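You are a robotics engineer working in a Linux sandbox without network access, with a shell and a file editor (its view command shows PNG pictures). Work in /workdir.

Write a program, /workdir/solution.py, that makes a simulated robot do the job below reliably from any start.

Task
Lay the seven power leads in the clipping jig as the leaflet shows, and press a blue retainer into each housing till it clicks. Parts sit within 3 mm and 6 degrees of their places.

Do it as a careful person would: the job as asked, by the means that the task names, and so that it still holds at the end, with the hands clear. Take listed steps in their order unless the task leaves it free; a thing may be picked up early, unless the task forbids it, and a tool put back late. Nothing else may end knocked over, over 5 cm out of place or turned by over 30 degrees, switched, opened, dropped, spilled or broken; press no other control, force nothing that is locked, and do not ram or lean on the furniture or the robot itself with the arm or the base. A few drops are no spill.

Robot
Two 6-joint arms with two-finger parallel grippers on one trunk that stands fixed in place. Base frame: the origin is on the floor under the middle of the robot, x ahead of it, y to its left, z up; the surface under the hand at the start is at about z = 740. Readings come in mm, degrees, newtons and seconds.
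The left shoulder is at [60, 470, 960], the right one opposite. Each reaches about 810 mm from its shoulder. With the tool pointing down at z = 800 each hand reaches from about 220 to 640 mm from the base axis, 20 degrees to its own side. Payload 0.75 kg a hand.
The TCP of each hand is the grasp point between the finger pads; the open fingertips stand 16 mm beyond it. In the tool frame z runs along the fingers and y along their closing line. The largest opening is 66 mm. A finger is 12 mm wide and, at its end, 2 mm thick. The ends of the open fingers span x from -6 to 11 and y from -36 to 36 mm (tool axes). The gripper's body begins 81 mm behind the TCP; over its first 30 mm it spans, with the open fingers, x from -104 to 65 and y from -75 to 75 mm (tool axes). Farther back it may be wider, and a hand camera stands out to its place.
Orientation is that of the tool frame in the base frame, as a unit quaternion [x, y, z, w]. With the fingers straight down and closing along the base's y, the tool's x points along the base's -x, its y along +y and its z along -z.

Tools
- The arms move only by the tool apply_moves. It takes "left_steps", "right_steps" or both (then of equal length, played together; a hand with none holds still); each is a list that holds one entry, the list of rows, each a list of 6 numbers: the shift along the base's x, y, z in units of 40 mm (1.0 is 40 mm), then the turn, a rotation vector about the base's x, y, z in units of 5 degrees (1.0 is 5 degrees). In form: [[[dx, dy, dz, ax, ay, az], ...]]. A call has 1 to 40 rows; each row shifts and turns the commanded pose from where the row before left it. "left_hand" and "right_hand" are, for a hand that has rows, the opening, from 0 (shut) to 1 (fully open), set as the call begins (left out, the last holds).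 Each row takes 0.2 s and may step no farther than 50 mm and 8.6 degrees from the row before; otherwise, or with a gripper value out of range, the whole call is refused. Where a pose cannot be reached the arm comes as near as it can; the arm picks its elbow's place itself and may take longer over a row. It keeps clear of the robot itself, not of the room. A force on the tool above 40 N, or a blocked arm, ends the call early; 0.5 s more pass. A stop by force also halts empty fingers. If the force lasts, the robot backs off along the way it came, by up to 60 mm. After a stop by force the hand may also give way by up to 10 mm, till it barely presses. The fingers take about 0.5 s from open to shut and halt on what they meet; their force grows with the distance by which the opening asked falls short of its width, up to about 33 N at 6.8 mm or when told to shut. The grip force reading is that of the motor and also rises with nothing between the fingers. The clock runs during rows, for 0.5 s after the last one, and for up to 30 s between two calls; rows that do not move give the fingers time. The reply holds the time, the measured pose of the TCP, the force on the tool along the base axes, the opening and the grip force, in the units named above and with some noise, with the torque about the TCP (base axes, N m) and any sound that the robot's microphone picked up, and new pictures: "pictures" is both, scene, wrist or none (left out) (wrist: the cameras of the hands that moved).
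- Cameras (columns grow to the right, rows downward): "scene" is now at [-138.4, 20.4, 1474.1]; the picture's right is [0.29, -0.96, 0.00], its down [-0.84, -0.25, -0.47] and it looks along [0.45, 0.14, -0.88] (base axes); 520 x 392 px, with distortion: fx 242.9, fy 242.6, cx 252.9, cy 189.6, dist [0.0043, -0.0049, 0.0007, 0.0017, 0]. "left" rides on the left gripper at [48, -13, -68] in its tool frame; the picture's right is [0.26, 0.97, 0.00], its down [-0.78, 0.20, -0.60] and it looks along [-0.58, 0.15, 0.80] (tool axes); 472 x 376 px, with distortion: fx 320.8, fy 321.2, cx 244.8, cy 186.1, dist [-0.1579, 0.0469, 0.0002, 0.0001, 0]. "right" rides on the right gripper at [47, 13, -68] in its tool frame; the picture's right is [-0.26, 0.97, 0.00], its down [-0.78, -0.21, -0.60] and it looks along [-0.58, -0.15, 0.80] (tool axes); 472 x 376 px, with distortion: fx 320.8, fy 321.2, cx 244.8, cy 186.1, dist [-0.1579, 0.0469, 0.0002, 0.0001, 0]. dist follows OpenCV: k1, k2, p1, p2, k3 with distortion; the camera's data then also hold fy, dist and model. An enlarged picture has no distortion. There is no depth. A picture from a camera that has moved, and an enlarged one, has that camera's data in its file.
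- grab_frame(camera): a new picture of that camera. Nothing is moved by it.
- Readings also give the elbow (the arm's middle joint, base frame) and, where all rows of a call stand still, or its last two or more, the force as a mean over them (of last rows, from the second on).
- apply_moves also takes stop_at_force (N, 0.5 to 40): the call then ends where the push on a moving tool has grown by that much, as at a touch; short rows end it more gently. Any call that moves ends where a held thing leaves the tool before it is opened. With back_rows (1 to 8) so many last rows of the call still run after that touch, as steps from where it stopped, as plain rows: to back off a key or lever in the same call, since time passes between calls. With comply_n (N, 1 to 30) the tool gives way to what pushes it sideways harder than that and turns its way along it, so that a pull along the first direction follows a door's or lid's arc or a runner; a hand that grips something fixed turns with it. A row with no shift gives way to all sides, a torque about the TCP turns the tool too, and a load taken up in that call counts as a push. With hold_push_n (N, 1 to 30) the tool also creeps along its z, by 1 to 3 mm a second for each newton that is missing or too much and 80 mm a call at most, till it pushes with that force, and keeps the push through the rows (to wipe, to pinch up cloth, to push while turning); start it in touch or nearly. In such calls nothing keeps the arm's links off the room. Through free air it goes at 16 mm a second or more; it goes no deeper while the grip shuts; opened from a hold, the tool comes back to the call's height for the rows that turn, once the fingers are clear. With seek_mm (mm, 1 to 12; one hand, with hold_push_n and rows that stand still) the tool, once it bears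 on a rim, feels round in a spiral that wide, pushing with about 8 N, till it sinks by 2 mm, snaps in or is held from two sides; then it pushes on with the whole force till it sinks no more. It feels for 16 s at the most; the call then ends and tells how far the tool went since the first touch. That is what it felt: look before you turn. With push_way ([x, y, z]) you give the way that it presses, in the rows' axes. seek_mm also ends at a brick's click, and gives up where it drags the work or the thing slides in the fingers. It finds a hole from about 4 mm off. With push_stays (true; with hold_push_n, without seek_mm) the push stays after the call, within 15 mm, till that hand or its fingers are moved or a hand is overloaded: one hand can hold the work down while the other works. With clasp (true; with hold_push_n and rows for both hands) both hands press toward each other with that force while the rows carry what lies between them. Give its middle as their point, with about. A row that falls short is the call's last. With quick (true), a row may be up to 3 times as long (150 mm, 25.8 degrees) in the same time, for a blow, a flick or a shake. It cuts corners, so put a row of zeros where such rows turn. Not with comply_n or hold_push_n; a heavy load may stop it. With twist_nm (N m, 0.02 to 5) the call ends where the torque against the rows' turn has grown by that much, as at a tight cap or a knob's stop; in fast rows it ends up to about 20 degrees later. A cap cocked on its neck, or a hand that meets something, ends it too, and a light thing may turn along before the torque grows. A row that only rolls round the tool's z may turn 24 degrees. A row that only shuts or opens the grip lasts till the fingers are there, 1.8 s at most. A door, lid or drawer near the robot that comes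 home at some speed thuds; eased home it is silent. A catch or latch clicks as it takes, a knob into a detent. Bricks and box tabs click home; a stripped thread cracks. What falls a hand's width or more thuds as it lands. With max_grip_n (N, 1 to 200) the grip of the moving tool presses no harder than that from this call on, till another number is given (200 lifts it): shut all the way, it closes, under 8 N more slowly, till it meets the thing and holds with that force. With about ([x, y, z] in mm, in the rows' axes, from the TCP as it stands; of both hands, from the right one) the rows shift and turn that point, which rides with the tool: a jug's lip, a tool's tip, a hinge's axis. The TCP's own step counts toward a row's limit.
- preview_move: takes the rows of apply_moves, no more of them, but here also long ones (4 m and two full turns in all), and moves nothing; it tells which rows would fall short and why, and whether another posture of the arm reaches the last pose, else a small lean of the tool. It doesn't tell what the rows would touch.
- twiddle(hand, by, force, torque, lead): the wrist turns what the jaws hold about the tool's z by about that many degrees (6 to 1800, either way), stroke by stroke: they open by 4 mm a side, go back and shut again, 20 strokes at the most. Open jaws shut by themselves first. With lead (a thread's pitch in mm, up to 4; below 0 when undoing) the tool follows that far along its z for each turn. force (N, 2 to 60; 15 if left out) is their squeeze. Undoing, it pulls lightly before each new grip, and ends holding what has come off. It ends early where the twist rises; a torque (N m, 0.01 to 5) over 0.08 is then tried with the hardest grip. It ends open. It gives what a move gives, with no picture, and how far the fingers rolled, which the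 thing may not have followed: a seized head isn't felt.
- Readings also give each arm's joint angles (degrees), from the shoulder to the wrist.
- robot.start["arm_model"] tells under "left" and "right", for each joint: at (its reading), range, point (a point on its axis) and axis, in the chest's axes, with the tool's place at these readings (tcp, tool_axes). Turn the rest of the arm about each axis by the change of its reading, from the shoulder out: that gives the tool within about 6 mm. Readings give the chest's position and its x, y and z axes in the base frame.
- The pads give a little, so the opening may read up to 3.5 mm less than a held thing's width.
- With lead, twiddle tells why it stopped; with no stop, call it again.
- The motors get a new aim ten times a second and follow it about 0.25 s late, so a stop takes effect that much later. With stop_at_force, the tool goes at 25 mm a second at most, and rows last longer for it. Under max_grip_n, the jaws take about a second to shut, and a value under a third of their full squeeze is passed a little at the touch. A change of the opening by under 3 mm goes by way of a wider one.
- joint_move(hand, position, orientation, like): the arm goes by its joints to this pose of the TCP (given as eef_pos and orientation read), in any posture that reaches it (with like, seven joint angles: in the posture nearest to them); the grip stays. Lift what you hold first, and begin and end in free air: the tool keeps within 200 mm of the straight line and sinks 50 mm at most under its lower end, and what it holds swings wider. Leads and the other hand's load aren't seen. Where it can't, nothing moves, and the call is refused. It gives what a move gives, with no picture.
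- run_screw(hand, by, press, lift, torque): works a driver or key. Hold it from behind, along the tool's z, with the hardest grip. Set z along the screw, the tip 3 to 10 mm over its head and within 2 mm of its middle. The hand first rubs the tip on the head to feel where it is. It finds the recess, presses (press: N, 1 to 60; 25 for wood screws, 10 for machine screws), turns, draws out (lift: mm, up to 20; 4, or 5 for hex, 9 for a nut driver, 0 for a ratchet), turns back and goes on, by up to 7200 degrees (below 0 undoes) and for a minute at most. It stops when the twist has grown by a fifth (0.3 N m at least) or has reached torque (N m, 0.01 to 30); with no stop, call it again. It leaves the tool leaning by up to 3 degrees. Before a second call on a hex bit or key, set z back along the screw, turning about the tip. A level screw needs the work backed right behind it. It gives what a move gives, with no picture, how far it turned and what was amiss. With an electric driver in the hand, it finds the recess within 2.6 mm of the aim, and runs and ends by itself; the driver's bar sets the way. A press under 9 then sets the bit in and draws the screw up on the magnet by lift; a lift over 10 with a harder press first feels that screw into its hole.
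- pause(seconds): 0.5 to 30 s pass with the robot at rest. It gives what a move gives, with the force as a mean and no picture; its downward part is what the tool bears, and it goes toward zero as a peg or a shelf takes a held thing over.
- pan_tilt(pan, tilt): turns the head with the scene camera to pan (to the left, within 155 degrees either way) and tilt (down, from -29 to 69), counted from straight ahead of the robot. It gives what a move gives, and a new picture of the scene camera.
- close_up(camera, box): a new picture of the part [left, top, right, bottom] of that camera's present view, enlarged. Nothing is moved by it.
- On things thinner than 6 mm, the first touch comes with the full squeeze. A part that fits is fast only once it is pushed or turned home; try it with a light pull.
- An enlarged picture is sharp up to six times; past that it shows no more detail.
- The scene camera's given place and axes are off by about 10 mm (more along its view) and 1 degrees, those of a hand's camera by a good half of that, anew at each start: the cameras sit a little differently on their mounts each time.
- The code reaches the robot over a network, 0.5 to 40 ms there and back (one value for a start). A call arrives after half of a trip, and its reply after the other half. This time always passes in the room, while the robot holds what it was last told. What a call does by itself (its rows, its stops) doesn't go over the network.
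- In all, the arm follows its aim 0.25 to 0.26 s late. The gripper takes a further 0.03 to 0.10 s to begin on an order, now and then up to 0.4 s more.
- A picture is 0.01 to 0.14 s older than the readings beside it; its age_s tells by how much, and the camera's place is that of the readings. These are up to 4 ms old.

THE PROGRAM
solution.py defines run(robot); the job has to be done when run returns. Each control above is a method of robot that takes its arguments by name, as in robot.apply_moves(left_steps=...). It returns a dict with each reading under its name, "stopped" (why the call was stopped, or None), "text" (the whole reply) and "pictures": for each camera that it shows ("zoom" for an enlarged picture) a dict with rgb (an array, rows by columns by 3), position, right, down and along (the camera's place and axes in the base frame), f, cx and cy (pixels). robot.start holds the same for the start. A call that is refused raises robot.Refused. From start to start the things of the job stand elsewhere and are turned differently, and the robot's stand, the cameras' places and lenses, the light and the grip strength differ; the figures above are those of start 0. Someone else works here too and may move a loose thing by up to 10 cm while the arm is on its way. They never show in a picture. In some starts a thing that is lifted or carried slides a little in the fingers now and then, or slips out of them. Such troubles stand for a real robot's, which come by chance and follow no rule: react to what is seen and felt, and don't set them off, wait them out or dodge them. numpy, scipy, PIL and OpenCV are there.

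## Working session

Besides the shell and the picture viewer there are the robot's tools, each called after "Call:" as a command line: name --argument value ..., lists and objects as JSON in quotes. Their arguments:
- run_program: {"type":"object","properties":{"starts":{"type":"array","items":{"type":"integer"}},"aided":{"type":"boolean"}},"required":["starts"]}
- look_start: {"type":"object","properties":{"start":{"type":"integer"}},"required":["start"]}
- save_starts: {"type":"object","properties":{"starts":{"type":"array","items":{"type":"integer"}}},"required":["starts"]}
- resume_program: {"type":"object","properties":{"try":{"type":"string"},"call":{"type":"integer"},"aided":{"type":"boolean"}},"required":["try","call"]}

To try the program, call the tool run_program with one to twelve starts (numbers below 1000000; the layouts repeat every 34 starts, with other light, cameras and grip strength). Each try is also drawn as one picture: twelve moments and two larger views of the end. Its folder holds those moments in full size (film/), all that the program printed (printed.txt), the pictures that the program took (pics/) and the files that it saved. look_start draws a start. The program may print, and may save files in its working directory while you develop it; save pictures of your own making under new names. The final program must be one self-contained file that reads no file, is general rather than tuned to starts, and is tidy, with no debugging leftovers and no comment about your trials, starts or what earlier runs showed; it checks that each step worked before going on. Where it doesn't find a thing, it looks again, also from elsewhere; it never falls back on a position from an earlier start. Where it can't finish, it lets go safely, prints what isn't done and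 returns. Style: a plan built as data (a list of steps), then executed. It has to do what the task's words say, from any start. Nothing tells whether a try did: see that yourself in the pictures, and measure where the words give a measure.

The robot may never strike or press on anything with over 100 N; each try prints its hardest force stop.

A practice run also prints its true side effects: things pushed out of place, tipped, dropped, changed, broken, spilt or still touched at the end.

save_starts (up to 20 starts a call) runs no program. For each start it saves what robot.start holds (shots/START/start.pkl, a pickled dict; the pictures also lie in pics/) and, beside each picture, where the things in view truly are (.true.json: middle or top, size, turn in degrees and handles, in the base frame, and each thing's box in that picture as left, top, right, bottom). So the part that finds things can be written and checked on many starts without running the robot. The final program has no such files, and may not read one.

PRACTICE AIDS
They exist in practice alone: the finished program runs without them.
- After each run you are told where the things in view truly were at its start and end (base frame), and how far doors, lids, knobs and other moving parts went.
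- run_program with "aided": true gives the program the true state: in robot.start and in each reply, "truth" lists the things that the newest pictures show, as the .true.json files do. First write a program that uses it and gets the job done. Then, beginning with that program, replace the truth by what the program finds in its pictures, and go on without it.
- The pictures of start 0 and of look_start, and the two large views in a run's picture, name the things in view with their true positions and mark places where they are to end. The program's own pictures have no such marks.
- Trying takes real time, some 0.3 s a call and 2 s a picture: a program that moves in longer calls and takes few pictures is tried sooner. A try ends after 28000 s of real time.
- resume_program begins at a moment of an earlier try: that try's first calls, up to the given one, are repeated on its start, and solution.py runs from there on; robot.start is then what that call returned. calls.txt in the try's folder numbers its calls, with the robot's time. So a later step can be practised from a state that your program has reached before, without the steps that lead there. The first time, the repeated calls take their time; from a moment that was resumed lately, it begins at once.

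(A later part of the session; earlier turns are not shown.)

```bash
cd /workdir/dev; cat src/1_geometry.py src/2_*.py
```

```text
"""Lays seven power leads in the clipping jig and presses a retainer into each housing.

Lengths are in millimetres, angles in degrees, poses are 4 x 4 matrices. Places are kept in
the jig's frame: its origin lies on the plate, at the foot of the stop bar, in the middle
nest; x points away from the robot and z up.
"""
from contextlib import suppress
from dataclasses import dataclass
from itertools import cycle, product

import cv2
import numpy as np
from scipy.optimize import linear_sum_assignment
from scipy.spatial import ConvexHull
from scipy.spatial.transform import Rotation


class Setback(Exception):
    """A step went wrong in a way that a fresh attempt may cure."""


# ---------------------------------------------------------------- rigid motions

def frame(rotation=np.eye(3), place=(0, 0, 0)):
    pose = np.eye(4)
    pose[:3, :3], pose[:3, 3] = rotation, place
    return pose


def shift(x=0, y=0, z=0):
    return frame(place=(x, y, z))


def turn(axis, angle):
    i, j = {"x": (1, 2), "y": (2, 0), "z": (0, 1)}[axis]
    cos, sin = np.cos(np.radians(angle)), np.sin(np.radians(angle))
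    pose = np.eye(4)
    pose[i, i], pose[i, j], pose[j, i], pose[j, j] = cos, -sin, sin, cos
    return pose


def inverse(pose):
    return frame(pose[:3, :3].T, -pose[:3, :3].T @ pose[:3, 3])


def carry(pose, points):
    return np.asarray(points, float) @ pose[:3, :3].T + pose[:3, 3]


def motion(change):
    """The pose for a shift and a rotation vector."""
    return frame(Rotation.from_rotvec(change[3:], degrees=True).as_matrix(), change[:3])


def difference(start, end):
    """The shift and the rotation vector that lead from start to end, in the axes of start."""
    pose = inverse(start) @ end
    return np.r_[pose[:3, 3], Rotation.from_matrix(pose[:3, :3]).as_rotvec(degrees=True)]


def heading(pose):
    return np.degrees(np.arctan2(pose[1, 0], pose[0, 0]))


def distance(first, second):
    return np.linalg.norm(first[:3, 3] - second[:3, 3])


def slopes(function, at):
    """The Jacobian of a vector function."""
    middle = function(at)
    return np.stack([(function(at + step) - middle) / 0.01 for step in np.eye(len(at)) * 0.01], 1)


def spread(*deviations):
    """The covariance of independent errors."""
    return np.diag(np.square(np.array(deviations, float)))


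# ---------------------------------------------------------------- shapes

class Shape:
    """A union of convex parts, with its sharp edges cut into short pieces."""

    def __init__(self, parts, piece=3.0):
        self.parts = [np.asarray(part, float) for part in parts]
        faces = [np.unique(ConvexHull(part).equations.round(6) + 0.0, axis=0) for part in self.parts]
        most = max(map(len, faces))
        self.faces = np.array([np.resize(planes, (most, 4)) for planes in faces])
        corners = np.vstack(self.parts)
        self.middle = (corners.min(0) + corners.max(0)) / 2
        edges = []
        for part, planes in zip(self.parts, faces):
            on = np.abs(part @ planes[:, :3].T + planes[:, 3]) < 1e-3
            for i, j in zip(*np.triu_indices(len(part), 1)):
                length = np.linalg.norm(part[i] - part[j])
                if (on[i] & on[j]).sum() >= 2 and length > 1.4:
                    count = max(1, round(length / (piece if length < 100 else 3 * piece)))
                    edges += pieces(part[i], part[j], count, 0.4 / length, 1 - 0.4 / length)
        self.edges = self.sharp(np.array(edges))

    def sharp(self, edges):
        """Drops the edges that are doubled, buried or lie within a flat face."""
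        middles, along = edges.mean(1), edges[:, 1] - edges[:, 0]
        first = np.cross(along, (0.31, 0.52, 0.79))
        first, second = (v / np.linalg.norm(v, axis=1)[:, None] for v in (first, np.cross(along, first)))
        filled = sum(self.contains(middles + 0.03 * (np.cos(a) * first + np.sin(a) * second))
                     for a in np.arange(72) * np.pi / 36)
        single = np.isin(np.arange(len(edges)), np.unique(middles.round(2), axis=0, return_index=True)[1])
        return edges[single & (np.abs(filled - 36) > 2) & (filled < 70)]

    def contains(self, points, margin=0.0):
        return (self.faces[..., :3] @ points.T + self.faces[..., 3:] < margin).all(1).any(0)

    def hides(self, points, eye, margin=-0.02):
        outside = self.faces[..., :3] @ points.T + self.faces[..., 3:] - margin
        rate = self.faces[..., :3] @ (eye - points).T
        crossing = -outside / np.where(rate == 0, 1e-9, rate)
        enters = np.where(rate < 0, crossing, 0).max(1).clip(0)
        leaves = np.where(rate >= 0, crossing, 1).min(1).clip(None, 1)
        return (leaves > enters).any(0)


def pieces(start, end, count, first, last):
    points = start + np.linspace(first, last, count + 1)[:, None] * (end - start)
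    return list(zip(points[:-1], points[1:]))


def block(x, y, z):
    return np.array(list(product(x, y, z)), float)


def jig_shape():
    parts = [block((0, 7.3), (-136.9, 136.9), (0, 14.5)), block(PLATE_X, PLATE_Y, (TABLE, 0))]
    rail = ((11.35, 0), (16, 0), (16, 7.33), (13.15, 7.33), (11.35, 4.83))
    hook = ((-37, 0), (-41, 0), (-41, 4.3), (-38.6, 4.3), (-37, 2.22))
    for nest, side in product(NESTS, (-1, 1)):
        middle = nest * NEST_PITCH
        parts.append([(x, middle + side * y, z) for x in (-37, 0) for y, z in rail])
        parts.append([(x, middle + side * y, z) for y in (8.6, 16) for x, z in hook])
    return Shape(parts)


def housing_shape():
    """The origin is the middle of the rear face's lower edge; x points to the nose."""
    return Shape([block((0, 13.2), (-11, 11), (0, 5.7)), block((0, 13.2), (-11, 11), (14.9, 16.75)),
                  block((0, 13.2), (-11, -8.5), (5.7, 14.9)), block((0, 13.2), (8.5, 11), (5.7, 14.9)),
                  block((13.2, 35.7), (-10, 10), (0, 16.75)), block((6.8, 11.55), (-4.75, 4.75), (16.75, 20.2)),
                  block((11.55, 32), (-3.2, 3.2), (16.75, 18.8))])


def retainer_shape():
    """The origin lies under the middle of the body's front face; x points along the prongs."""
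    prongs = [np.vstack([block((0, 10.9), (a, b), (-0.1, 8.1)), block((PRONGS[0],), (a + 1.1, b - 1.1), (1.8, 6.2))])
              for a, b in ((-8, -4.5), (-1.5, 1.5), (4.5, 8))]
    return Shape([block((HEEL[0], 0), (-10, 10), (0.05, 7.95))] + prongs, piece=2.5)


def finger_shape(side):
    """One finger in the tool's axes, with its pad at y = 0; its edges are those of its outline."""
    corners = np.array([(4.84, 0, 16), (-4.84, 0, 16), (4.84, 1.46, 16), (-4.84, 1.46, 16), (-30.6, 7, -56),
                        (-30.6, 33, -56), (19.4, 33, -56), (30.6, 7, -56)]) * (1, side, 1) - (0, 0.26 * side, 0)
    shape = Shape([corners], piece=30)
    shape.edges = np.array(pieces(corners[0], corners[1], 4, 0.1, 0.9) + pieces(corners[1], corners[4], 9, 0.025, 0.5)
                           + pieces(corners[2], corners[6], 7, 0.025, 0.375))
    return shape


NESTS, NEST_PITCH = range(-3, 4), 40
PLATE_X, PLATE_Y = (-169.7, 8), (-140.3, 140.3)
TABLE, REST = -8.0, 2.0             # heights of the table and of the retainers' rest
TABLE_IN_BASE = 740
PRONGS, HEEL = np.array([12.6, 0, 4]), np.array([-8.5, 0, 4])       # the middles of a retainer's two ends
JIG, HOUSING, RETAINER = jig_shape(), housing_shape(), retainer_shape()
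FINGERS = {side: finger_shape(side) for side in (-1, 1)}
TIP, TIP_HALF_WIDTH = 16, 4.84      # the fingertips' place along the tool's z, and their extent along its x
FULL_OPENING = 66
SEATED = shift(z=6.3)               # a retainer that is home, in its housing's frame


def nest_pose(nest):
    return shift(-36.2, nest * NEST_PITCH)


def ground(x, y):
    on_plate = PLATE_X[0] < x < PLATE_X[1] and PLATE_Y[0] < y < PLATE_Y[1]
    return 0.0 if on_plate else TABLE


# ---------------------------------------------------------------- fitting shapes to pictures

class Picture:
    """A camera's picture. `pose` is the camera's pose in the jig's frame, once that is known."""

    def __init__(self, data):
        self.soft = cv2.GaussianBlur(data["rgb"].astype(np.float32), (0, 0), 0.7)
        self.size = np.array(self.soft.shape[1::-1])
        self.focal = np.array([data["f"], data.get("fy", data["f"])])
        self.centre = np.array([data["cx"], data["cy"]])
        self.distortion = data.get("dist", (0, 0, 0, 0, 0))
        axes = Rotation.from_matrix(np.array([data["right"], data["down"], data["along"]]).T)
        self.pose = frame(axes.as_matrix(), data["position"])
        self.screens = []           # (shape, pose in the camera's frame) of what stands in the line of sight
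        self.grain = 1              # the factor for all tolerances in pixels

    def pixels(self, points):
        depth = np.maximum(points[..., 2], 1e-3)
        x, y = points[..., 0] / depth, points[..., 1] / depth
        k1, k2, p1, p2, k3 = self.distortion
        r2 = np.minimum(x * x + y * y, 3)
        gain = 1 + r2 * (k1 + r2 * (k2 + r2 * k3))
        bent = [x * gain + 2 * p1 * x * y + p2 * (r2 + 2 * x * x), y * gain + p1 * (r2 + 2 * y * y) + 2 * p2 * x * y]
        return np.stack(bent, -1) * self.focal + self.centre

    def holds(self, pixels, margin=3):
        return ((pixels > margin) & (pixels < self.size - 1 - margin)).all(-1)

    def shows(self, points, screens):
        """Which points, given in the camera's frame, are in the picture and behind none of the screens."""
        seen = self.holds(self.pixels(points)) & (points[:, 2] > 10)
        for shape, pose in screens:
            back = inverse(pose)
            seen[seen] = ~shape.hides(carry(back, points[seen]), back[:3, 3], 0.6)
        return seen

    def colours(self, pixels):
        return cv2.remap(self.soft, pixels.astype(np.float32), None, cv2.INTER_LINEAR, borderMode=cv2.BORDER_REPLICATE)

    def is_blue(self, points):
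        red, green, blue = self.colours(self.pixels(points[None]))[0].T
        return ((blue > 1.18 * green) & (blue > 1.35 * red)).all()

    def visible_edges(self, shape, pose):
        screens = [(other, at) for other, at in self.screens if other is not shape or distance(at, pose) > 12]
        ends = self.pixels(carry(pose, shape.edges))
        edges = shape.edges[np.linalg.norm(ends[:, 1] - ends[:, 0], axis=1) > 1.5]
        for end in (0, 1):
            edges = edges[self.shows(carry(pose, edges[:, end]), screens)]
            edges = edges[~shape.hides(edges[:, end], inverse(pose)[:3, 3])]
        return edges

    def match(self, ends, reach):
        """For edges given in pixels: their normals, the way to the best contrast in reach, and its weight."""
        along = ends[:, 1] - ends[:, 0]
        normals = along[:, ::-1] * (-1, 1) / np.linalg.norm(along, axis=1)[:, None]
        offsets = np.arange(-reach - 1, reach + 1.01, 0.5)
        points = (ends[:, 0, None, None] + np.linspace(0.05, 0.95, 7)[:, None, None] * along[:, None, None]
                  + offsets[:, None] * normals[:, None, None])
        colours = self.colours(points.reshape(-1, len(offsets), 2)).reshape(len(ends), 7, -1, 3).mean(1)
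        contrast = np.linalg.norm(colours[:, 2:] - colours[:, :-2], axis=2) / (colours.mean((1, 2))[:, None] + 30)
        before, here, after, offsets = contrast[:, :-2], contrast[:, 1:-1], contrast[:, 2:], offsets[2:-2]
        weights = np.where((here >= before) & (here > after) & (here > 0.012), here / (here + 0.05), 0)
        best = np.arange(len(ends)), (weights * np.exp(-(offsets / reach) ** 2)).argmax(1)
        bend = np.minimum(before[best] - 2 * here[best] + after[best], -1e-9)
        ways = offsets[best[1]] + 0.25 * (before[best] - after[best]) / bend
        return normals, np.where(weights[best] > 0, ways, 0), weights[best]

    def direction_maps(self, blur):
        """For twelve directions, how much edge of that direction lies near each pixel."""
        image = cv2.GaussianBlur(self.soft, (0, 0), 0.6 + blur / 8)
        gx, gy = cv2.Sobel(image, cv2.CV_32F, 1, 0) / 8, cv2.Sobel(image, cv2.CV_32F, 0, 1) / 8
        xx, xy, yy = (gx * gx).sum(2), (gx * gy).sum(2), (gy * gy).sum(2)
        contrast = np.sqrt(xx + yy) / (cv2.GaussianBlur(image.mean(2), (0, 0), 6) + 30)
        strength, direction = contrast / (contrast + 0.03), 0.5 * np.arctan2(2 * xy, xx - yy)
        maps = [strength * np.square(np.square(np.square(np.cos(direction - k * np.pi / 12)))) for k in range(12)]
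        return np.array([cv2.GaussianBlur(cv2.dilate(m, disc(blur)), (0, 0), blur / 2) for m in maps])


def disc(diameter):
    return cv2.getStructuringElement(cv2.MORPH_ELLIPSE, (diameter | 1, diameter | 1))


def search(picture, shape, prior, doubt, blurs):
    """The pose near the prior, in the camera's frame, at which the shape's edges best meet the picture's."""
    edges = picture.visible_edges(shape, prior)
    if len(edges) < 6:
        return prior
    edges = edges[np.linspace(0, len(edges) - 1, min(len(edges), 160)).astype(int)]
    along = np.diff(picture.pixels(carry(prior, edges)), axis=1)[:, 0]
    directions = np.rint(np.arctan2(along[:, 0], -along[:, 1]) * 12 / np.pi).astype(int) % 12
    random, count = np.random.default_rng(0), 2500
    scale = np.linalg.cholesky(doubt).T
    swarm = np.vstack([np.zeros(6), random.normal(size=(2 * count, 6))])
    for blur in blurs:
        maps = picture.direction_maps(round(blur * picture.grain))
        blank = maps.mean()
        for _ in range(3):
            changes = swarm @ scale
            rotations = prior[:3, :3] @ Rotation.from_rotvec(changes[:, 3:], degrees=True).as_matrix()
            points = edges.mean(1) @ rotations.transpose(0, 2, 1) + carry(prior, changes[:, :3])[:, None]
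            pixels = np.rint(picture.pixels(points.astype(np.float32))).astype(int)
            inside = picture.holds(pixels, 0)
            pixels *= inside[..., None]
            scores = np.where(inside, maps[directions, pixels[..., 1], pixels[..., 0]], blank).mean(1)
            elite = swarm[np.argsort(0.002 * np.square(swarm).sum(1) - scores)[:count // 50]]
            a, b, c = elite[random.integers(len(elite), size=(3, count))]
            swarm = np.vstack([elite, a + random.uniform(0, 0.8, (count, 1)) * (b - c)
                               + random.normal(size=(count, 6)) * 0.01 * blur])
    return prior @ motion(swarm[0] @ scale)


@dataclass
class Fit:
    pose: np.ndarray        # in the camera's frame
    change: np.ndarray      # from the prior to that pose
    doubt: np.ndarray       # its covariance
    support: float = 0.0    # the share of the visible edges that the picture bears out
    edges: int = 0
    surprise: float = 0.0   # the square of the change, in standard deviations

    def holds(self, least):
        return self.support >= least and self.edges >= 15

    @property
    def merit(self):
        """The support, less what chance may add to it where the edges are few or the pose is far-fetched."""
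        return self.support - self.edges ** -0.5 - 0.01 * self.surprise if self.holds(0) else 0.0


def fit(picture, shape, prior, doubt, blurs=(), reaches=(5, 3, 2, 2), start=None):
    """Fits a shape to the picture's edges; prior and doubt tell where it is expected in the camera's frame."""
    around = (prior, doubt) if start is None else (start, doubt / 4)
    pose = search(picture, shape, *around, blurs) if blurs else prior
    certainty = np.linalg.inv(doubt)
    for reach in np.rint(np.array(reaches) * picture.grain):
        edges = picture.visible_edges(shape, pose)
        if len(edges) < 6:
            return Fit(prior, np.zeros(6), doubt)
        normals, ways, weights = picture.match(picture.pixels(carry(pose, edges)), reach)
        jacobian = slopes(lambda c: (picture.pixels(carry(pose @ motion(c), edges.mean(1))) * normals).sum(1),
                          np.zeros(6))
        pull, step = certainty @ difference(prior, pose), np.zeros(6)
        for share in (0.8, 0.55, 0.4, 0.3, 0.28, 0.28):
            trust = weights / (1 + np.square((ways - jacobian @ step) / max(0.6, share * reach))) ** 2
            covariance = np.linalg.inv(jacobian.T @ (jacobian * trust[:, None]) + certainty)
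            step = covariance @ (jacobian.T @ (trust * ways) - pull)
        pose = pose @ motion(step)
    borne_out = (weights > 0) & (np.abs(ways - jacobian @ step) < 1.2 * picture.grain)
    in_glare = picture.colours(picture.pixels(carry(pose, edges))).min((1, 2)) > 240
    support = np.average(borne_out, weights=np.where(in_glare & ~borne_out, 0.25, 1))
    change = difference(prior, pose)
    return Fit(pose, change, covariance, support, len(edges), change @ certainty @ change)
```

```bash
cd /workdir/dev; cat src/3_*.py src/5_*.py
```

```text
# ---------------------------------------------------------------- finding loose things by colour and outline

class Overhead:
    """A picture redrawn on the plate's plane, a cell to the millimetre; rows run along x, columns along y."""

    def __init__(self, picture, x, y):
        self.corner = np.array([x[0], y[0]], float).round()
        self.eye = picture.pose[:3, 3]
        rows, columns = np.mgrid[:int(x[1] - x[0]), :int(y[1] - y[0])]
        points = np.stack([rows + self.corner[0], columns + self.corner[1], 0 * rows], -1)
        points = carry(inverse(picture.pose), points)
        self.rgb = cv2.remap(picture.soft, picture.pixels(points).astype(np.float32), None, cv2.INTER_LINEAR)
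        self.seen = picture.shows(points.reshape(-1, 3), picture.screens[:2]).reshape(rows.shape)
        self.level = np.median(self.rgb.min(2)[self.seen]) if self.seen.any() else 255.0
        red, green, blue = self.rgb.transpose(2, 0, 1)
        yellow = green - blue - np.abs(red - green)
        self.wires = cv2.dilate(cv2.morphologyEx(yellow, cv2.MORPH_TOPHAT, disc(9)), disc(3))

    def cells(self, points):
        """The row and column at which points appear."""
        along = points - self.eye
        return self.eye[:2] - along[..., :2] * self.eye[2] / np.minimum(along[..., 2:], -1) - self.corner

    def point(self, cell, height):
        """The point of the given height that appears in a cell."""
        return self.eye + (np.r_[cell + self.corner, 0] - self.eye) * (1 - height / self.eye[2])

    def white(self):
        level = np.maximum(cv2.medianBlur(self.rgb.min(2).astype(np.uint8), 91), self.level)
        return (self.rgb.min(2) - np.minimum(1.42 * level, (level + 255) / 2)) / (0.15 * level + 3)

    def blue(self):
        red, green, blue = self.rgb.transpose(2, 0, 1)
        return np.minimum((blue - red) / (blue + red + 30) - 0.15, 2 * (blue - green) / (blue + green + 30) - 0.13) / 0.05

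    def outline_match(self, evidence, kind, pose, slack):
        """How well a kind's outline fits the evidence within the slack, and the pose moved to the best place."""
        whole, top = ([self.cells(carry(pose, np.maximum(part, (-np.inf, -np.inf, floor)))) for part in kind.shape.parts]
                      for floor in (0, kind.shaded))
        low = np.floor(np.vstack(whole).min(0)) - 4
        size = (np.vstack(whole).max(0) + 5 - low).astype(int)
        if size.max() > 200:
            return 0.0, pose
        whole, top = (silhouette([part - low for part in parts], size) for parts in (whole, top))
        template = top + whole - cv2.dilate(whole, disc(7))
        window = cv2.warpAffine(evidence, np.float32([[1, 0, slack - low[1]], [0, 1, slack - low[0]]]),
                                (size[1] + 2 * slack, size[0] + 2 * slack), flags=cv2.INTER_NEAREST)
        scores = cv2.matchTemplate(window, template, cv2.TM_CCORR) / np.abs(template).sum()
        offset = np.array(np.unravel_index(scores.argmax(), scores.shape)) - slack
        middle = carry(pose, kind.shape.middle)
        return scores.max(), frame(place=self.point(self.cells(middle) + offset, middle[2]) - middle) @ pose

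    def wire_match(self, pose):
        """How clearly a yellow wire leaves a housing of this pose, from 0 to 1."""
        lengths, bends = np.meshgrid(np.arange(4, 40, 3), np.linspace(-0.2, 0.2, 9))
        points = carry(pose, np.stack([-lengths, 4.5 + bends * lengths, 3 + 0 * lengths], -1))
        cells = self.cells(points)[..., ::-1].astype(np.float32)
        return (cv2.remap(self.wires, cells, None, cv2.INTER_LINEAR) / (0.3 * self.level + 15)).clip(0, 1).mean(1).max()


def silhouette(parts, size):
    """The share of each cell that the hulls of some sets of points cover."""
    inside = np.zeros(size * 2, np.uint8)
    for part in parts:
        cv2.fillConvexPoly(inside, cv2.convexHull((part[:, ::-1] * 32 + 8).astype(np.int32)), 255, shift=4)
    return cv2.resize(inside, None, fx=0.5, fy=0.5, interpolation=cv2.INTER_AREA).astype(np.float32) / 255


def sightings(overhead, kind):
    """The poses of all the things of a kind that an overhead view shows, the clearest first."""
    evidence = (kind.colour(overhead).clip(-1, 1) * overhead.seen).astype(np.float32)
    solid = cv2.morphologyEx(evidence, cv2.MORPH_OPEN, disc(kind.thinnest)).clip(0)
    blobs = cv2.GaussianBlur(solid, (0, 0), 6) - cv2.GaussianBlur(solid, (0, 0), 20)
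    peaks = np.argwhere((blobs == cv2.dilate(blobs, np.ones((25, 25)))) & (blobs > 0.25))

    def rated(pose, slack):
        score, pose = overhead.outline_match(evidence, kind, pose, slack)
        return score - (0.5 * (1 - overhead.wire_match(pose)) if kind.wired else 0), pose

    found = []
    for cell in sorted(peaks, key=lambda cell: -blobs[tuple(cell)])[:30]:
        middle = overhead.point(cell, kind.heights(*(cell + overhead.corner))[-1] + kind.shape.middle[2])
        guesses = [rated(shift(*middle) @ turn("z", yaw) @ shift(*-kind.shape.middle), 10)
                   for yaw in range(-180, 180, 15)]
        _, pose = max(guesses, key=lambda guess: guess[0] + 0.03 * guess[1][0, 0])
        found.append(max((rated(kind.spun(pose, yaw), 3) for yaw in range(-10, 11, 2)), key=lambda guess: guess[0]))
    kept = []
    for score, pose in sorted(found, key=lambda guess: -guess[0]):
        x, y, _ = carry(pose, kind.shape.middle)
        is_jig = kind is CLIP and -30 < x < 20 and abs(y) < 150         # the rails and the bar are blue too
        if score > 0.55 and not is_jig and all(kind.apart(pose, other) > 17 for _, other in kept):
            kept.append((score, pose))
    return kept


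@dataclass(eq=False)
class Kind:
    name: str
    shape: Shape
    colour: callable
    thinnest: int           # anything of its colour that is thinner than this is not part of it
    shaded: float           # up to this height, shade may hide its colour
    clear: float            # the score from which a sighting is beyond doubt
    wired: bool
    width: float            # between the faces that are gripped
    grip_x: float           # where the fingertips' front corners go
    grip_z: float           # how low the fingertips go
    pitches: tuple          # the tool's forward leans that suit it, the best first
    leans: tuple            # the (roll, yaw, shortfall, rise) with which it may be let go at its place
    pivot: np.ndarray       # the point about which it leans
    zoom: float             # of the pictures in which it is measured
    seat: np.ndarray        # its last pose, in the frame of a housing in its nest

    def heights(self, x, y):
        """The heights at which it may lie there, the likeliest last."""
        return (ground(x, y),) if self.wired or ground(x, y) == 0 else (TABLE, REST)

    def place(self, nest):
        return nest_pose(nest) @ self.seat

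    def locate(self, picture, expected, doubt, blurs=()):
        """Fits its shape near a pose of the jig's frame. Edges alone may mislead: a retainer also has to be blue."""
        found = fit(picture, self.shape, inverse(picture.pose) @ expected, doubt, blurs)
        if self is CLIP and not picture.is_blue(carry(found.pose, ((-4, -5, 4), (-4, 5, 4)))):
            found.support = 0.0
        return found

    def spun(self, pose, yaw, roll=0):
        return pose @ shift(*self.shape.middle) @ turn("z", yaw) @ turn("x", roll) @ shift(*-self.shape.middle)

    def apart(self, first, second):
        return np.linalg.norm((carry(first, self.shape.middle) - carry(second, self.shape.middle))[:2])


LEAD = Kind("lead", HOUSING, Overhead.white, thinnest=5, shaded=15, clear=0.8, wired=True, width=22,
            grip_x=11.3, grip_z=10, pitches=(25, 30, 20, 35, 40, 45, 50, 10),
            leans=tuple((roll, min(roll / 3, 3), 0, 0.18 * roll + 4.5 * (roll >= 12)) for roll in range(0, 28, 3)),
            pivot=np.array([7, 0, 1]), zoom=2, seat=np.eye(4))
CLIP = Kind("retainer", RETAINER, Overhead.blue, thinnest=1, shaded=0, clear=0.65, wired=False, width=20,
            grip_x=-3.3, grip_z=1.2, pitches=(25, 20, 30, 35, 40, 45, 50, 10, 3, -4, 55),
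            leans=((0, 0, 0, 0), (2, 2, 0, 0), (3, 4, 0, 0), (3, 6, 0, 0), (6, 6, 0, 0.2), (8, 6, 0, 0.3),
                   (8, 6, 5, 0.3), (8, 9, 5, 0.3), (8, 12, 5, 0.3)),
            pivot=PRONGS, zoom=3, seat=SEATED)


def stitch(tiles):
    """Joins enlarged pictures that one camera took from one place."""
    focal = tiles[0]["f"]
    boxes = np.array([(np.array([(0, 0), tile["rgb"].shape[1::-1]]) - (tile["cx"], tile["cy"])) * focal / tile["f"]
                      for tile in tiles])
    centre, size = -boxes.min((0, 1)), np.ptp(boxes, axis=(0, 1)).astype(int)
    total = np.zeros((size[1], size[0], 4), np.float32)
    for tile, box in zip(tiles, boxes):
        warp = np.c_[np.eye(2) * focal / tile["f"], box[0] + centre]
        total += cv2.warpAffine(np.dstack([tile["rgb"], np.ones(tile["rgb"].shape[:2])]).astype(np.float32), warp, size)
    return Picture(dict(tiles[0], rgb=total[..., :3] / np.maximum(total[..., 3:], 1e-3), cx=centre[0], cy=centre[1]))


def camera_doubt(pose, shifts, turns):
    """The covariance of a pose in a camera's frame that comes of the doubt about the camera's own pose."""
    jacobian = slopes(lambda change: difference(pose, motion(change) @ pose), np.zeros(6))
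    return jacobian @ spread(*np.broadcast_to(shifts, 3), *np.broadcast_to(turns, 3)) @ jacobian.T


def spans_plate(picture, pose):
    """Whether the dark plate ends where a jig of this pose, in the camera's frame, has its sides."""
    across = np.array([116, 120, 124, 128, 132, 150, 154, 158, 162, 166])
    points = carry(pose, block(range(-160, -40, 10), np.r_[across, -across], (0,)))
    seen = picture.shows(points, picture.screens).reshape(-1, len(across)).all(1)
    if seen.sum() < 3:
        return False
    brightness = picture.colours(picture.pixels(points.reshape(-1, len(across), 3)[seen])).max(2)
    return np.median(np.median(brightness[:, 5:], 1) / (np.median(brightness[:, :5], 1) + 1)) > 1.3


def locate_jig(picture):
    """From a scene picture in the base frame: the jig's pose in that frame and the camera's in the jig's."""
    stated, plate_height = picture.pose, TABLE_IN_BASE - TABLE
    picture.pose = shift(z=-plate_height) @ stated
    overhead = Overhead(picture, (200, 800), (-400, 550))
    brightness = overhead.rgb.max(2)
    dark = (overhead.seen & (brightness > 5) & (brightness < 0.7 * np.median(brightness[overhead.seen])))
    dark, size = dark.astype(np.float32), np.array([np.ptp(PLATE_Y), np.ptp(PLATE_X)], int)
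    fill = 2 * cv2.boxFilter(dark, -1, size, normalize=False) - cv2.boxFilter(dark, -1, size + 40, normalize=False)
    x, y = np.unravel_index(fill.argmax(), fill.shape) + overhead.corner
    guess = shift(x - np.mean(PLATE_X), y, plate_height)
    prior, own = inverse(stated) @ guess, spread(25, 25, 1, 0.05, 0.05, 2)
    found = fit(picture, JIG, prior, spread(6, 6, 0, 0, 0, 2) + camera_doubt(prior, 8, 0.4), blurs=(15, 9, 5, 2))
    found = fit(picture, JIG, found.pose, own + camera_doubt(prior, 15, 1), reaches=(3, 2, 2))
    if found.support < 0.5:
        raise Setback("the jig is not to be seen")
    change = own @ np.linalg.solve(own + camera_doubt(prior, 10, 0.8), difference(prior, found.pose))
    return guess @ motion(change), inverse(found.pose)


# ---------------------------------------------------------------- choosing a hand and a grip

RELAY_COST = 20                     # of putting a thing down on the way and taking it anew
VIEW_GAP = 45                       # the hand looks at a thing from this far before it


@dataclass(eq=False)
class Thing:
    kind: Kind
    pose: np.ndarray
    doubts: int = 0                 # how much speaks against its being one


@dataclass
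class Way:
    """How a hand takes a thing to a place."""
    cost: float
    hand: Hand
    start: np.ndarray               # the thing's pose as it lies
    grasp: np.ndarray               # the tool's pose in the thing's frame
    skew: np.ndarray                # the turn that the closing fingers give the thing, to gain reach
    end: np.ndarray                 # the thing's pose when it is let go
    relay: bool = False

    def resembles(self, other):
        change = difference(self.start @ self.grasp, other.start @ other.grasp)
        return self.hand is other.hand and np.abs(change).max() < 8


def grasp_pose(kind, pitch):
    half_x, half_z = TIP_HALF_WIDTH * np.cos(np.radians(pitch)), TIP_HALF_WIDTH * np.sin(np.radians(pitch))
    x = kind.grip_x - half_x - max(0, 20 - pitch) / 12        # upright fingers overhang their tips
    return shift(x, 0, kind.grip_z + half_z) @ turn("y", -pitch) @ DOWN @ shift(z=-TIP)


def grasps(kind):
    return [(rank + 6 * (pitch > 50), grasp_pose(kind, pitch)) for rank, pitch in enumerate(kind.pitches)]


def skews(kind):
    """The costs of the turns that the closing fingers may give a thing, and those turns."""
    pivot = shift(kind.grip_x - TIP_HALF_WIDTH, 0, kind.grip_z)
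    return [(2 * abs(yaw) + 5 * abs(roll), pivot @ turn("z", yaw) @ turn("x", roll) @ inverse(pivot))
            for roll in ((0, -9, 9, -18, 18) if kind is LEAD else (0,)) for yaw in (0, -8, 8, -16, 16)]


def leaning(kind, place):
    """The costs and poses at which a part may be let go for a place. Leaning toward an arm gives that arm reach."""
    return [(2.5 * roll + 2 * yaw + 2 * shortfall, place @ shift(*kind.pivot + (-shortfall, 0, rise))
             @ turn("z", side * yaw) @ turn("x", side * roll) @ shift(*-kind.pivot))
            for (roll, yaw, shortfall, rise), side in product(kind.leans, (-1, 1))]


def easiest(hand, choices, grasp):
    """Of some (cost, pose) choices, the one that is easiest for a hand with this grasp."""
    best = (np.inf, choices[0][1])
    for cost, pose in choices:
        if cost < best[0]:
            best = min(best, (cost + hand.strain(pose @ grasp), pose), key=lambda choice: choice[0])
    return best


def best_way(hands, kind, start, ends, failed=(), relay=False):
    """The easiest way to take a thing from its start to one of the (cost, pose) ends, shunning the failed ways."""
    starts, ways = [(cost, start @ skew) for cost, skew in skews(kind)], []
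    for hand, (cost, grasp) in product(hands, grasps(kind)):
        (first, turned), (last, end) = easiest(hand, starts, grasp), easiest(hand, ends, grasp)
        cost += max(first, hand.strain(standoff(hand, turned @ grasp, VIEW_GAP))) + last
        way = Way(cost, hand, start, grasp, inverse(start) @ turned, end, relay)
        way.cost += np.inf if hand.winds_up(turned @ grasp, end @ grasp) else 6 * sum(map(way.resembles, failed))
        ways.append(way)
    return min(ways, key=lambda way: way.cost)


def standoff(hand, pose, gap):
    """A pose that is drawn back from a grasp: along the fingers, or upward where there is no room behind them."""
    cramped = hand.strain(pose @ shift(z=-20)) > hand.strain(shift(z=20) @ pose) + 3
    return shift(z=0.8 * gap) @ pose if cramped else pose @ shift(z=-gap)


def viewpoint(hand, point, height, yaw, pitch):
    """A tool pose within reach, near the given yaw and pitch, from which the camera looks at a point."""
    for lean in leans_toward(hand, point, yaw, pitch):
        eye = carry(lean, hand.eye[:3, 3])
        sight = lean[:3, :3] @ (-0.4, 0, 0.92)
        pose = shift(*point + sight * (height - carry(lean, (0, 0, TIP))[2] + eye[2]) / sight[2] - eye) @ lean
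        if hand.stretch(pose) < 580:
            break
    return pose


def leans_toward(hand, point, yaw, pitch):
    """Tool orientations, from the given one to the one that reaches farthest toward a point."""
    toward = np.array(point) - carry(hand.base, shoulder(hand.side))
    bearing = np.degrees(np.arctan2(toward[1], toward[0]))
    return [turn("z", yaw + share * (bearing - yaw)) @ turn("y", -pitch - share * (50 - pitch)) @ DOWN
            for share in np.linspace(0, 1, 21)]
```

```bash
cd /workdir/dev; cat src/4_*.py
```

```text
# ---------------------------------------------------------------- the arms

SIDES = {"left": 1, "right": -1}
UPPER_ARM, FOREARM, WRIST_TO_TCP = np.array([60.0, 0, 300]), 300.0, 199.75
JOINT_AXES = (2, 1, 1, 0, 1, 0)
JOINT_RANGES = np.array([(-170, -99, 2, -155, -95, -155), (170, 70, 172, 155, 115, 155)])
STIFFNESS = np.array([1250, 5500, 5000, 1200, 2300, 200])       # N mm for each degree that a joint is off its aim
FULL_STRETCH = 604.0                # from shoulder to wrist
STRAIGHT_WRIST = np.array([0, 0, 0, 0, 60, 0])
CRUISE = 80                         # the fingertips' height for swings
FLANGE = frame(np.array([[0, 0, 1], [0, 1, 0], [-1, 0, 0]]), (WRIST_TO_TCP, 0, 0))
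DOWN = turn("y", 180)
DECK = np.array([176, 846])         # the front and the top of the robot's own deck, in the base frame
GRIPPER_BACK = np.array([(65, y, -86) for y in (-20, 20)] + [(31, y, -56) for y in (-50, 50)]
                        + [(33, 0, z) for z in range(-70, -230, -15)])


def shoulder(side):
    return np.array([60, 470 * SIDES[side], 960])


def reading_signs(side):
    return np.array([-1, 1, 1, -1, 1, -1]) if side == "left" else np.ones(6)


def links(side, angles):
    """The poses of the six links and of the tool in the base frame."""
    steps = (shift(*shoulder(side)) @ turn("z", angles[0]), turn("y", angles[1]),
             shift(*UPPER_ARM) @ turn("y", angles[2] - 90), shift(FOREARM) @ turn("x", angles[3]),
             turn("y", angles[4]), turn("x", angles[5]), FLANGE)
    poses = [steps[0]]
    for step in steps[1:]:
        poses.append(poses[-1] @ step)
    return poses


def joint_angles(side, pose, near):
    """The joint angles, with the wrist in the posture nearest to `near`, that come closest to a tool pose."""
    wrist = pose @ inverse(FLANGE)
    x, y, z = wrist[:3, 3] - shoulder(side)
    upper, knee = np.linalg.norm(UPPER_ARM), np.arctan2(UPPER_ARM[0], UPPER_ARM[2])
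    span = np.clip(np.linalg.norm((x, y, z)), 100, FULL_STRETCH)
    lift = np.arctan2(np.hypot(x, y), z) - np.arccos((upper ** 2 + span ** 2 - FOREARM ** 2) / (2 * upper * span))
    bend = np.pi - np.arccos((upper ** 2 + FOREARM ** 2 - span ** 2) / (2 * upper * FOREARM))
    arm = np.degrees([np.arctan2(y, x), lift - knee, bend + knee])
    rest = inverse(turn("z", arm[0]) @ turn("y", arm[1] + arm[2] - 90)) @ wrist
    hand = np.degrees([np.arctan2(rest[1, 0], -rest[2, 0]), np.arccos(rest[0, 0].clip(-1, 1)),
                       np.arctan2(rest[0, 1], rest[0, 2])])
    changes = [(option - near[3:] + 180) % 360 - 180 for option in (hand, hand * (1, -1, 1) + (180, 0, 180))]
    return np.r_[arm, near[3:] + min(changes, key=np.linalg.norm)]


def torques(side, angles, force, point):
    """The joint torques that a force causes at a point given in the tool's frame."""
    poses = links(side, angles)
    return np.array([np.cross(carry(poses[-1], point) - pose[:3, 3], force) @ pose[:3, axis]
                     for pose, axis in zip(poses, JOINT_AXES)])


def levers(side, angles):
    """The lever that the hand's weight has on each joint."""
    return torques(side, angles, (0, 0, -1), (0, 0, 100 - WRIST_TO_TCP))


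def slackness(side, angles):
    """How far each joint sags from its aim, and how far friction holds it back."""
    lever = levers(side, angles) / 100
    return (lever * (0, 0.245, 0.125, 0.7, 0.5, 0),
            lever * (0, 0.12, 0.06, 0, 0, 0) + (0.14, 0.26, 0.26, 0.1, 0.17, 0.15))


def stated_pose(side, reply):
    return frame(Rotation.from_quat(reply[side + "_orientation"]).as_matrix(), reply[side + "_eef_pos"])


def read_angles(side, reply):
    """The joint angles, refined by the tool's pose and the elbow's place, which are read more finely."""
    told, tool = np.delete(reply[side + "_joint angles"], 2) * reading_signs(side), stated_pose(side, reply)

    def misfit(angles):
        poses = links(side, angles)
        return np.r_[difference(tool, poses[-1]) / (0.08, 0.08, 0.08, 0.05, 0.05, 0.05), (angles - told) / 0.04,
                     (poses[2][:3, 3] - reply[side + "_elbow"]) / 0.08]

    return told - np.linalg.lstsq(slopes(misfit, told), misfit(told), rcond=None)[0]


def between(start, end, share):
    """Interpolates two tool poses, with the fingertips on a straight line."""
    start, end = start @ shift(z=TIP), end @ shift(z=TIP)
    return start @ motion(difference(start, end) * share) @ shift(z=-TIP)


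class Hand:
    """One arm. It learns, from what its camera sees, how its true pose departs from its readings."""

    # the jig's pose, the joints' zeros, the give of four joints under the hand's weight, the tool's seat
    FIRST_DOUBT = spread(14, 14, 2, 0.1, 0.1, 0.8, 1, 1, 1, 2.5, 2.5, 2.5, 0.4, 0.4, 1, 1, 3, 3, 3, 0.7, 0.7, 0.7)
    DRIFT = spread(0, 0, 0, 0, 0, 0, 0.03, 0.03, 0.04, 0.1, 0.1, 0.1, 0, 0, 0, 0, 0.15, 0.15, 0.15, 0, 0, 0)

    def __init__(self, robot, side):
        self.robot, self.side = robot, side
        self.errors, self.doubt = np.zeros(22), self.FIRST_DOUBT
        self.base = np.eye(4)       # the base frame in the jig's frame, as the scene camera saw it
        self.snapped = False        # whether the last sound of a retainer was that of snapping in
        self.note(robot.start)
        self.lens, self.last_seen = Picture(robot.start["pictures"][side]), self.angles
        self.aim = stated_pose(side, self.reply)        # the commanded pose, in the base frame
        self.bias = np.zeros(3)     # by how much the arm has lately been missing the poses that it was sent to
        self.eye = inverse(self.aim) @ self.lens.pose
        self.parked = False
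        self.load = None            # the kind of the thing that is held
        self.grip = None            # its pose in the tool's frame

    def note(self, reply):
        self.reply, self.angles = reply, read_angles(self.side, reply)
        self.opening = reply[self.side + "_gripper_width"]
        self.listen(reply)

    def listen(self, reply):
        heard = str(reply.get("heard", ""))
        if "snap" in heard or "pop" in heard:
            self.snapped = heard.rfind("snap") > heard.rfind("pop")

    # ---- true poses

    def forget(self):
        self.errors, self.doubt = np.zeros(22), self.FIRST_DOUBT

    def offsets(self, angles, errors):
        loads = (levers(self.side, angles)[1:5] - (450, 330, 0, 40)) / (200, 200, 60, 60)
        return errors[6:12] + np.r_[0, errors[12:16] * loads, 0]

    def pose_at(self, angles, errors):
        tool = links(self.side, angles + self.offsets(angles, errors))[-1]
        return motion(errors[:6]) @ self.base @ tool @ motion(errors[16:])

    @property
    def pose(self):
        return self.pose_at(self.angles, self.errors)

    @property
    def holding(self):
        return self.load is not None and self.load.width - 5 < self.opening < self.load.width + 3

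    def nominal(self, pose):
        return inverse(motion(self.errors[:6]) @ self.base) @ pose @ inverse(motion(self.errors[16:]))

    def angles_for(self, pose, near):
        offsets = self.offsets(near, self.errors)
        bent = joint_angles(self.side, self.nominal(pose), near + offsets)
        return bent - self.offsets(bent - offsets, self.errors)

    def stretch(self, pose):
        return np.linalg.norm(carry(self.nominal(pose), (0, 0, -WRIST_TO_TCP)) - shoulder(self.side))

    def strain(self, pose):
        """How awkward a tool pose is: far out, with the wrist in line or bent hard, near the deck, or impossible."""
        stretch, nominal = self.stretch(pose), self.nominal(pose)
        if stretch > FULL_STRETCH - 1:
            return np.inf
        angles = joint_angles(self.side, nominal, STRAIGHT_WRIST) - self.errors[6:12]
        lift, bend, spin = angles[1], abs(angles[4]), abs(angles[5])
        room = min((carry(tool, GRIPPER_BACK)[:, ::2] - DECK).max(1).min()
                   for tool in (nominal, links(self.side, angles)[-1]))
        if room < -4 or lift > JOINT_RANGES[1, 1]:
            return np.inf
        excesses = np.array([stretch - 580, 230 - stretch, lift - 64, 22 - bend, bend - 100, spin - 135, 6 - room])
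        return np.square(excesses.clip(0)) @ (0.025, 0.1, 1, 0.03, 0.2, 0.2, 0.5)

    def winds_up(self, start, end):
        """Whether the short way round between two tool poses leads across the last joint's stop."""
        first, last = (joint_angles(self.side, self.nominal(pose), STRAIGHT_WRIST) for pose in (start, end))
        return abs(heading(inverse(start @ DOWN) @ end @ DOWN)) > 30 and abs(first[5] - last[5]) > 170

    # ---- moving

    def trace(self, start, poses, pace):
        """Joint angles, one set for each row, along straight lines through the poses."""
        path, here = [start], self.pose_at(start, self.errors)
        for there in poses:
            change = difference(here @ shift(z=TIP), there @ shift(z=TIP))
            rows = np.ceil(max(np.linalg.norm(change[:3]) / pace, np.linalg.norm(change[3:]) / 4, 1))
            for share in np.arange(1, rows + 1) / rows:
                angles = self.angles_for(between(here, there, share), path[-1])
                count = int(np.abs(angles - path[-1]).max() // 8) + 1
                path += list(np.linspace(path[-1], angles, count + 1)[1:])
            here = there
        return path[1:]

    def aimed_angles(self):
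        return joint_angles(self.side, shift(*self.bias) @ self.aim, self.angles)

    def aim_for(self, angles):
        return shift(*-self.bias) @ links(self.side, angles)[-1]

    def move(self, *poses, pace=20, **options):
        """Goes through the poses, aiming past each joint's sag and friction, and eases into the last."""
        path = self.trace(self.angles, poses, pace)
        before = path[-2] if len(path) > 1 else self.angles
        if distance(links(self.side, before)[-1], links(self.side, path[-1])[-1]) > 4:
            path[-1:] = [before + share * (path[-1] - before) for share in (0.55, 0.85, 0.96, 1)]
        at, aims = self.angles, []
        sag, friction = slackness(self.side, at)
        ways = ((self.aimed_angles() + sag - at) / friction).clip(-1, 1)
        for angles in path:
            goes = np.abs(angles - at) > 0.04
            ways, at = np.where(goes, np.sign(angles - at), ways), np.where(goes, angles, at)
            sag, friction = slackness(self.side, at)
            aims.append(self.aim_for(at - sag + ways * friction))
        self.send(aims, **options)
        return path[-1]

    def send(self, aims, **options):
        """Commands poses of the base frame, in rows that are short enough."""
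        rows = []
        for start, end in zip([self.aim] + aims, aims):
            rotation = Rotation.from_matrix(end[:3, :3] @ start[:3, :3].T)
            row = np.r_[(end - start)[:3, 3] / 40, rotation.as_rotvec(degrees=True) / 5]
            count = int(max(np.linalg.norm(row[:3]), np.linalg.norm(row[3:]) / 1.6)) + 1
            rows += [(row / count).round(6).tolist()] * count
        self.aim, self.parked = aims[-1], False
        for first in range(0, len(rows), 40):
            self.note(self.robot.apply_moves(**{self.side + "_steps": [rows[first:first + 40]]}, **options))
            self.heed_stop()

    def heed_stop(self):
        reason = self.reply["stopped"] or next((key for key in self.reply if "out of reach" in key), None)
        if reason:
            self.bias = np.zeros(3)
            self.aim = self.aim_for(self.angles - slackness(self.side, self.angles)[0])
            raise Setback(f"the {self.side} hand was stopped: {reason}")

    def glide(self, *poses, pace=20, **options):
        """A move through free air, by which the arm's bias is learnt."""
        wanted = links(self.side, self.move(*poses, pace=pace, **options))[-1]
        miss = carry(links(self.side, self.angles)[-1] - wanted, (0, 0, TIP))
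        if np.abs(miss).max() > 8:
            raise Setback(f"something is in the {self.side} hand's way")
        self.bias = (self.bias + 0.55 * miss.clip(-3, 3)).clip(-4, 4)

    def settle(self, pose, tolerance, tries=4):
        """Corrects till the fingertips are within the tolerance, given along the jig's axes."""
        def miss():
            return np.abs(carry(self.pose - pose, (0, 0, TIP)))

        for _ in range(tries):
            if (miss() > tolerance).any():
                self.glide(pose, pace=4)
        if (miss() > np.array(tolerance) + 3).any():
            raise Setback(f"the {self.side} hand does not get to its place")

    def nudge(self, step):
        """Shifts the aim, along the jig's axes. It is precise while no joint turns back."""
        self.send([shift(*self.base[:3, :3].T @ step) @ self.aim])

    def lean(self, slack, force):
        """Pushes with a force, given in the jig's axes: each joint's aim departs from `slack` as far as that takes."""
        start = self.aimed_angles()
        end = slack + torques(self.side, self.angles, self.base[:3, :3].T @ force, (0, 0, TIP)) / STIFFNESS
        count = int(np.abs(end - start).max() // 0.5) + 1
        self.send([self.aim_for(angles) for angles in np.linspace(start, end, count + 1)[1:]])

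    def relax(self):
        """Aims at the middle of each joint's friction, so that the hand neither presses nor creeps."""
        self.send([self.aim_for(self.angles - slackness(self.side, self.angles)[0])])

    def swing(self, angles):
        """Goes by the joints; both ends have to be well above the table."""
        pose = links(self.side, angles)[-1]
        order = dict(hand=self.side, position=pose[:3, 3].tolist(),
                     orientation=Rotation.from_matrix(pose[:3, :3]).as_quat().tolist(),
                     like=np.insert(angles * reading_signs(self.side), 2, 0).tolist())
        for _ in range(4):
            with suppress(self.robot.Refused):
                self.note(self.robot.joint_move(**order))
                break
        else:
            raise Setback(f"the {self.side} arm finds no way")
        self.aim, self.bias, self.parked = pose, np.zeros(3), False
        self.heed_stop()

    def swing_to(self, *poses):
        """Swings to above the first pose, in a posture from which the joints can follow all the others."""
        height = carry(poses[0], (0, 0, TIP))[2]
        backward = poses[-2::-1] + (shift(z=max(0, CRUISE - height)) @ poses[0],)
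        paths = [np.array(self.trace(self.angles_for(poses[-1], np.array([0, 0, 0, roll, bend, spin])), backward, 30))
                 for roll, bend, spin in ((0, 60, 0), (0, -60, 0), (180, 60, 180), (-180, 60, -180))]
        excess = [max(0, (path - JOINT_RANGES[1])[:, 3:].max(), (JOINT_RANGES[0] - path)[:, 3:].max()) for path in paths]
        self.rise()
        self.swing(paths[np.argmin(excess)][-1])

    def rise(self):
        height = carry(self.pose, (0, 0, TIP))[2]
        if height < CRUISE - 10:
            self.move(shift(z=CRUISE - height) @ self.pose, pace=25)

    def park(self):
        if not self.parked:
            self.rise()
            self.swing(joint_angles(self.side, shift(330, 480 * SIDES[self.side], 930) @ DOWN, STRAIGHT_WRIST))
            self.parked = True

    def opened(self, opening):
        """The option of a move that sets the fingers."""
        return {self.side + "_hand": min(opening / FULL_OPENING, 1)}

    def fingers(self, opening, rows=2):
        parked = self.parked
        self.send([self.aim] * rows, **self.opened(opening))
        self.parked = parked

    # ---- seeing

    def look(self, others=(), at=None, zoom=1):
        """A picture from the hand's camera, enlarged round a point if one is given.

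        `others` are the (shape, pose) of the things that are known to be in view.
        """
        if at is None:
            reply = self.robot.grab_frame(camera=self.side)
        else:
            size = self.lens.size / zoom
            corner = (self.lens.pixels(carry(inverse(self.pose @ self.eye), at)) - size / 2).clip(0, self.lens.size - size)
            reply = self.robot.close_up(camera=self.side, box=np.r_[corner, corner + size].astype(int).tolist())
        self.listen(reply)
        picture = Picture(reply["pictures"][self.side if at is None else "zoom"])
        picture.pose, picture.grain = self.pose @ self.eye, (1 + zoom) / 2
        own = [(FINGERS[side], shift(y=side * self.opening / 2)) for side in (-1, 1)]
        own += [(self.load.shape, self.grip)] if self.load else []
        picture.screens = ([(shape, inverse(self.eye) @ pose) for shape, pose in own]
                           + [(shape, inverse(picture.pose) @ pose) for shape, pose in others])
        self.doubt = self.doubt + self.DRIFT * (0.2 + np.abs(self.angles - self.last_seen).sum() / 30)
        self.last_seen = self.angles
        return picture

    def observe(self, picture, shape, pose, own_doubt, least, blurs=(), first=False):
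        """Fits a shape expected at a pose and, if the picture bears it out, learns from it and returns the fit.

        At a `first` look at the jig, one nest may be taken for the next; the plate's sides then decide.
        """
        def seen(errors):
            return inverse(self.pose_at(self.angles, errors) @ self.eye) @ pose

        prior = seen(self.errors)
        jacobian = slopes(lambda errors: difference(prior, seen(errors)), self.errors)
        doubt = jacobian @ self.doubt @ jacobian.T + own_doubt
        found = fit(picture, shape, prior, doubt, blurs)
        if first:
            fits = [found] + [fit(picture, shape, prior, doubt, blurs, start=found.pose @ shift(y=y))
                              for y in (-NEST_PITCH, NEST_PITCH)]
            found = max(fits, key=lambda candidate: candidate.support + spans_plate(picture, candidate.pose))
        if not found.holds(least) or first and not spans_plate(picture, found.pose):
            return None
        gain = self.doubt @ jacobian.T @ np.linalg.inv(doubt)
        change = gain @ found.change
        self.errors = self.errors + change
        self.doubt = self.doubt - gain @ (doubt - found.doubt) @ gain.T + spread(*0.08 * change)
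        picture.pose = self.pose @ self.eye
        return found

    def find_fingers(self):
        """Measures where the camera sits by the outline of the open fingers; tells how well that went."""
        picture, outline = self.look(), Outline(self.opening)
        picture.screens = []
        prior = inverse(self.eye)
        found = fit(picture, outline, prior, camera_doubt(prior, (6, 6, 12), (0.5, 0.5, 1.2)), blurs=(15, 9, 5, 2))
        if found.support > 0.8:
            self.eye = inverse(found.pose)
        return found.support > 0.8


class Outline:
    """The outline of both fingers, which nothing hides."""

    def __init__(self, opening):
        self.edges = np.vstack([FINGERS[side].edges + (0, side * opening / 2, 0) for side in (-1, 1)])

    @staticmethod
    def hides(points, _eye):
        return np.zeros(len(points), bool)
```

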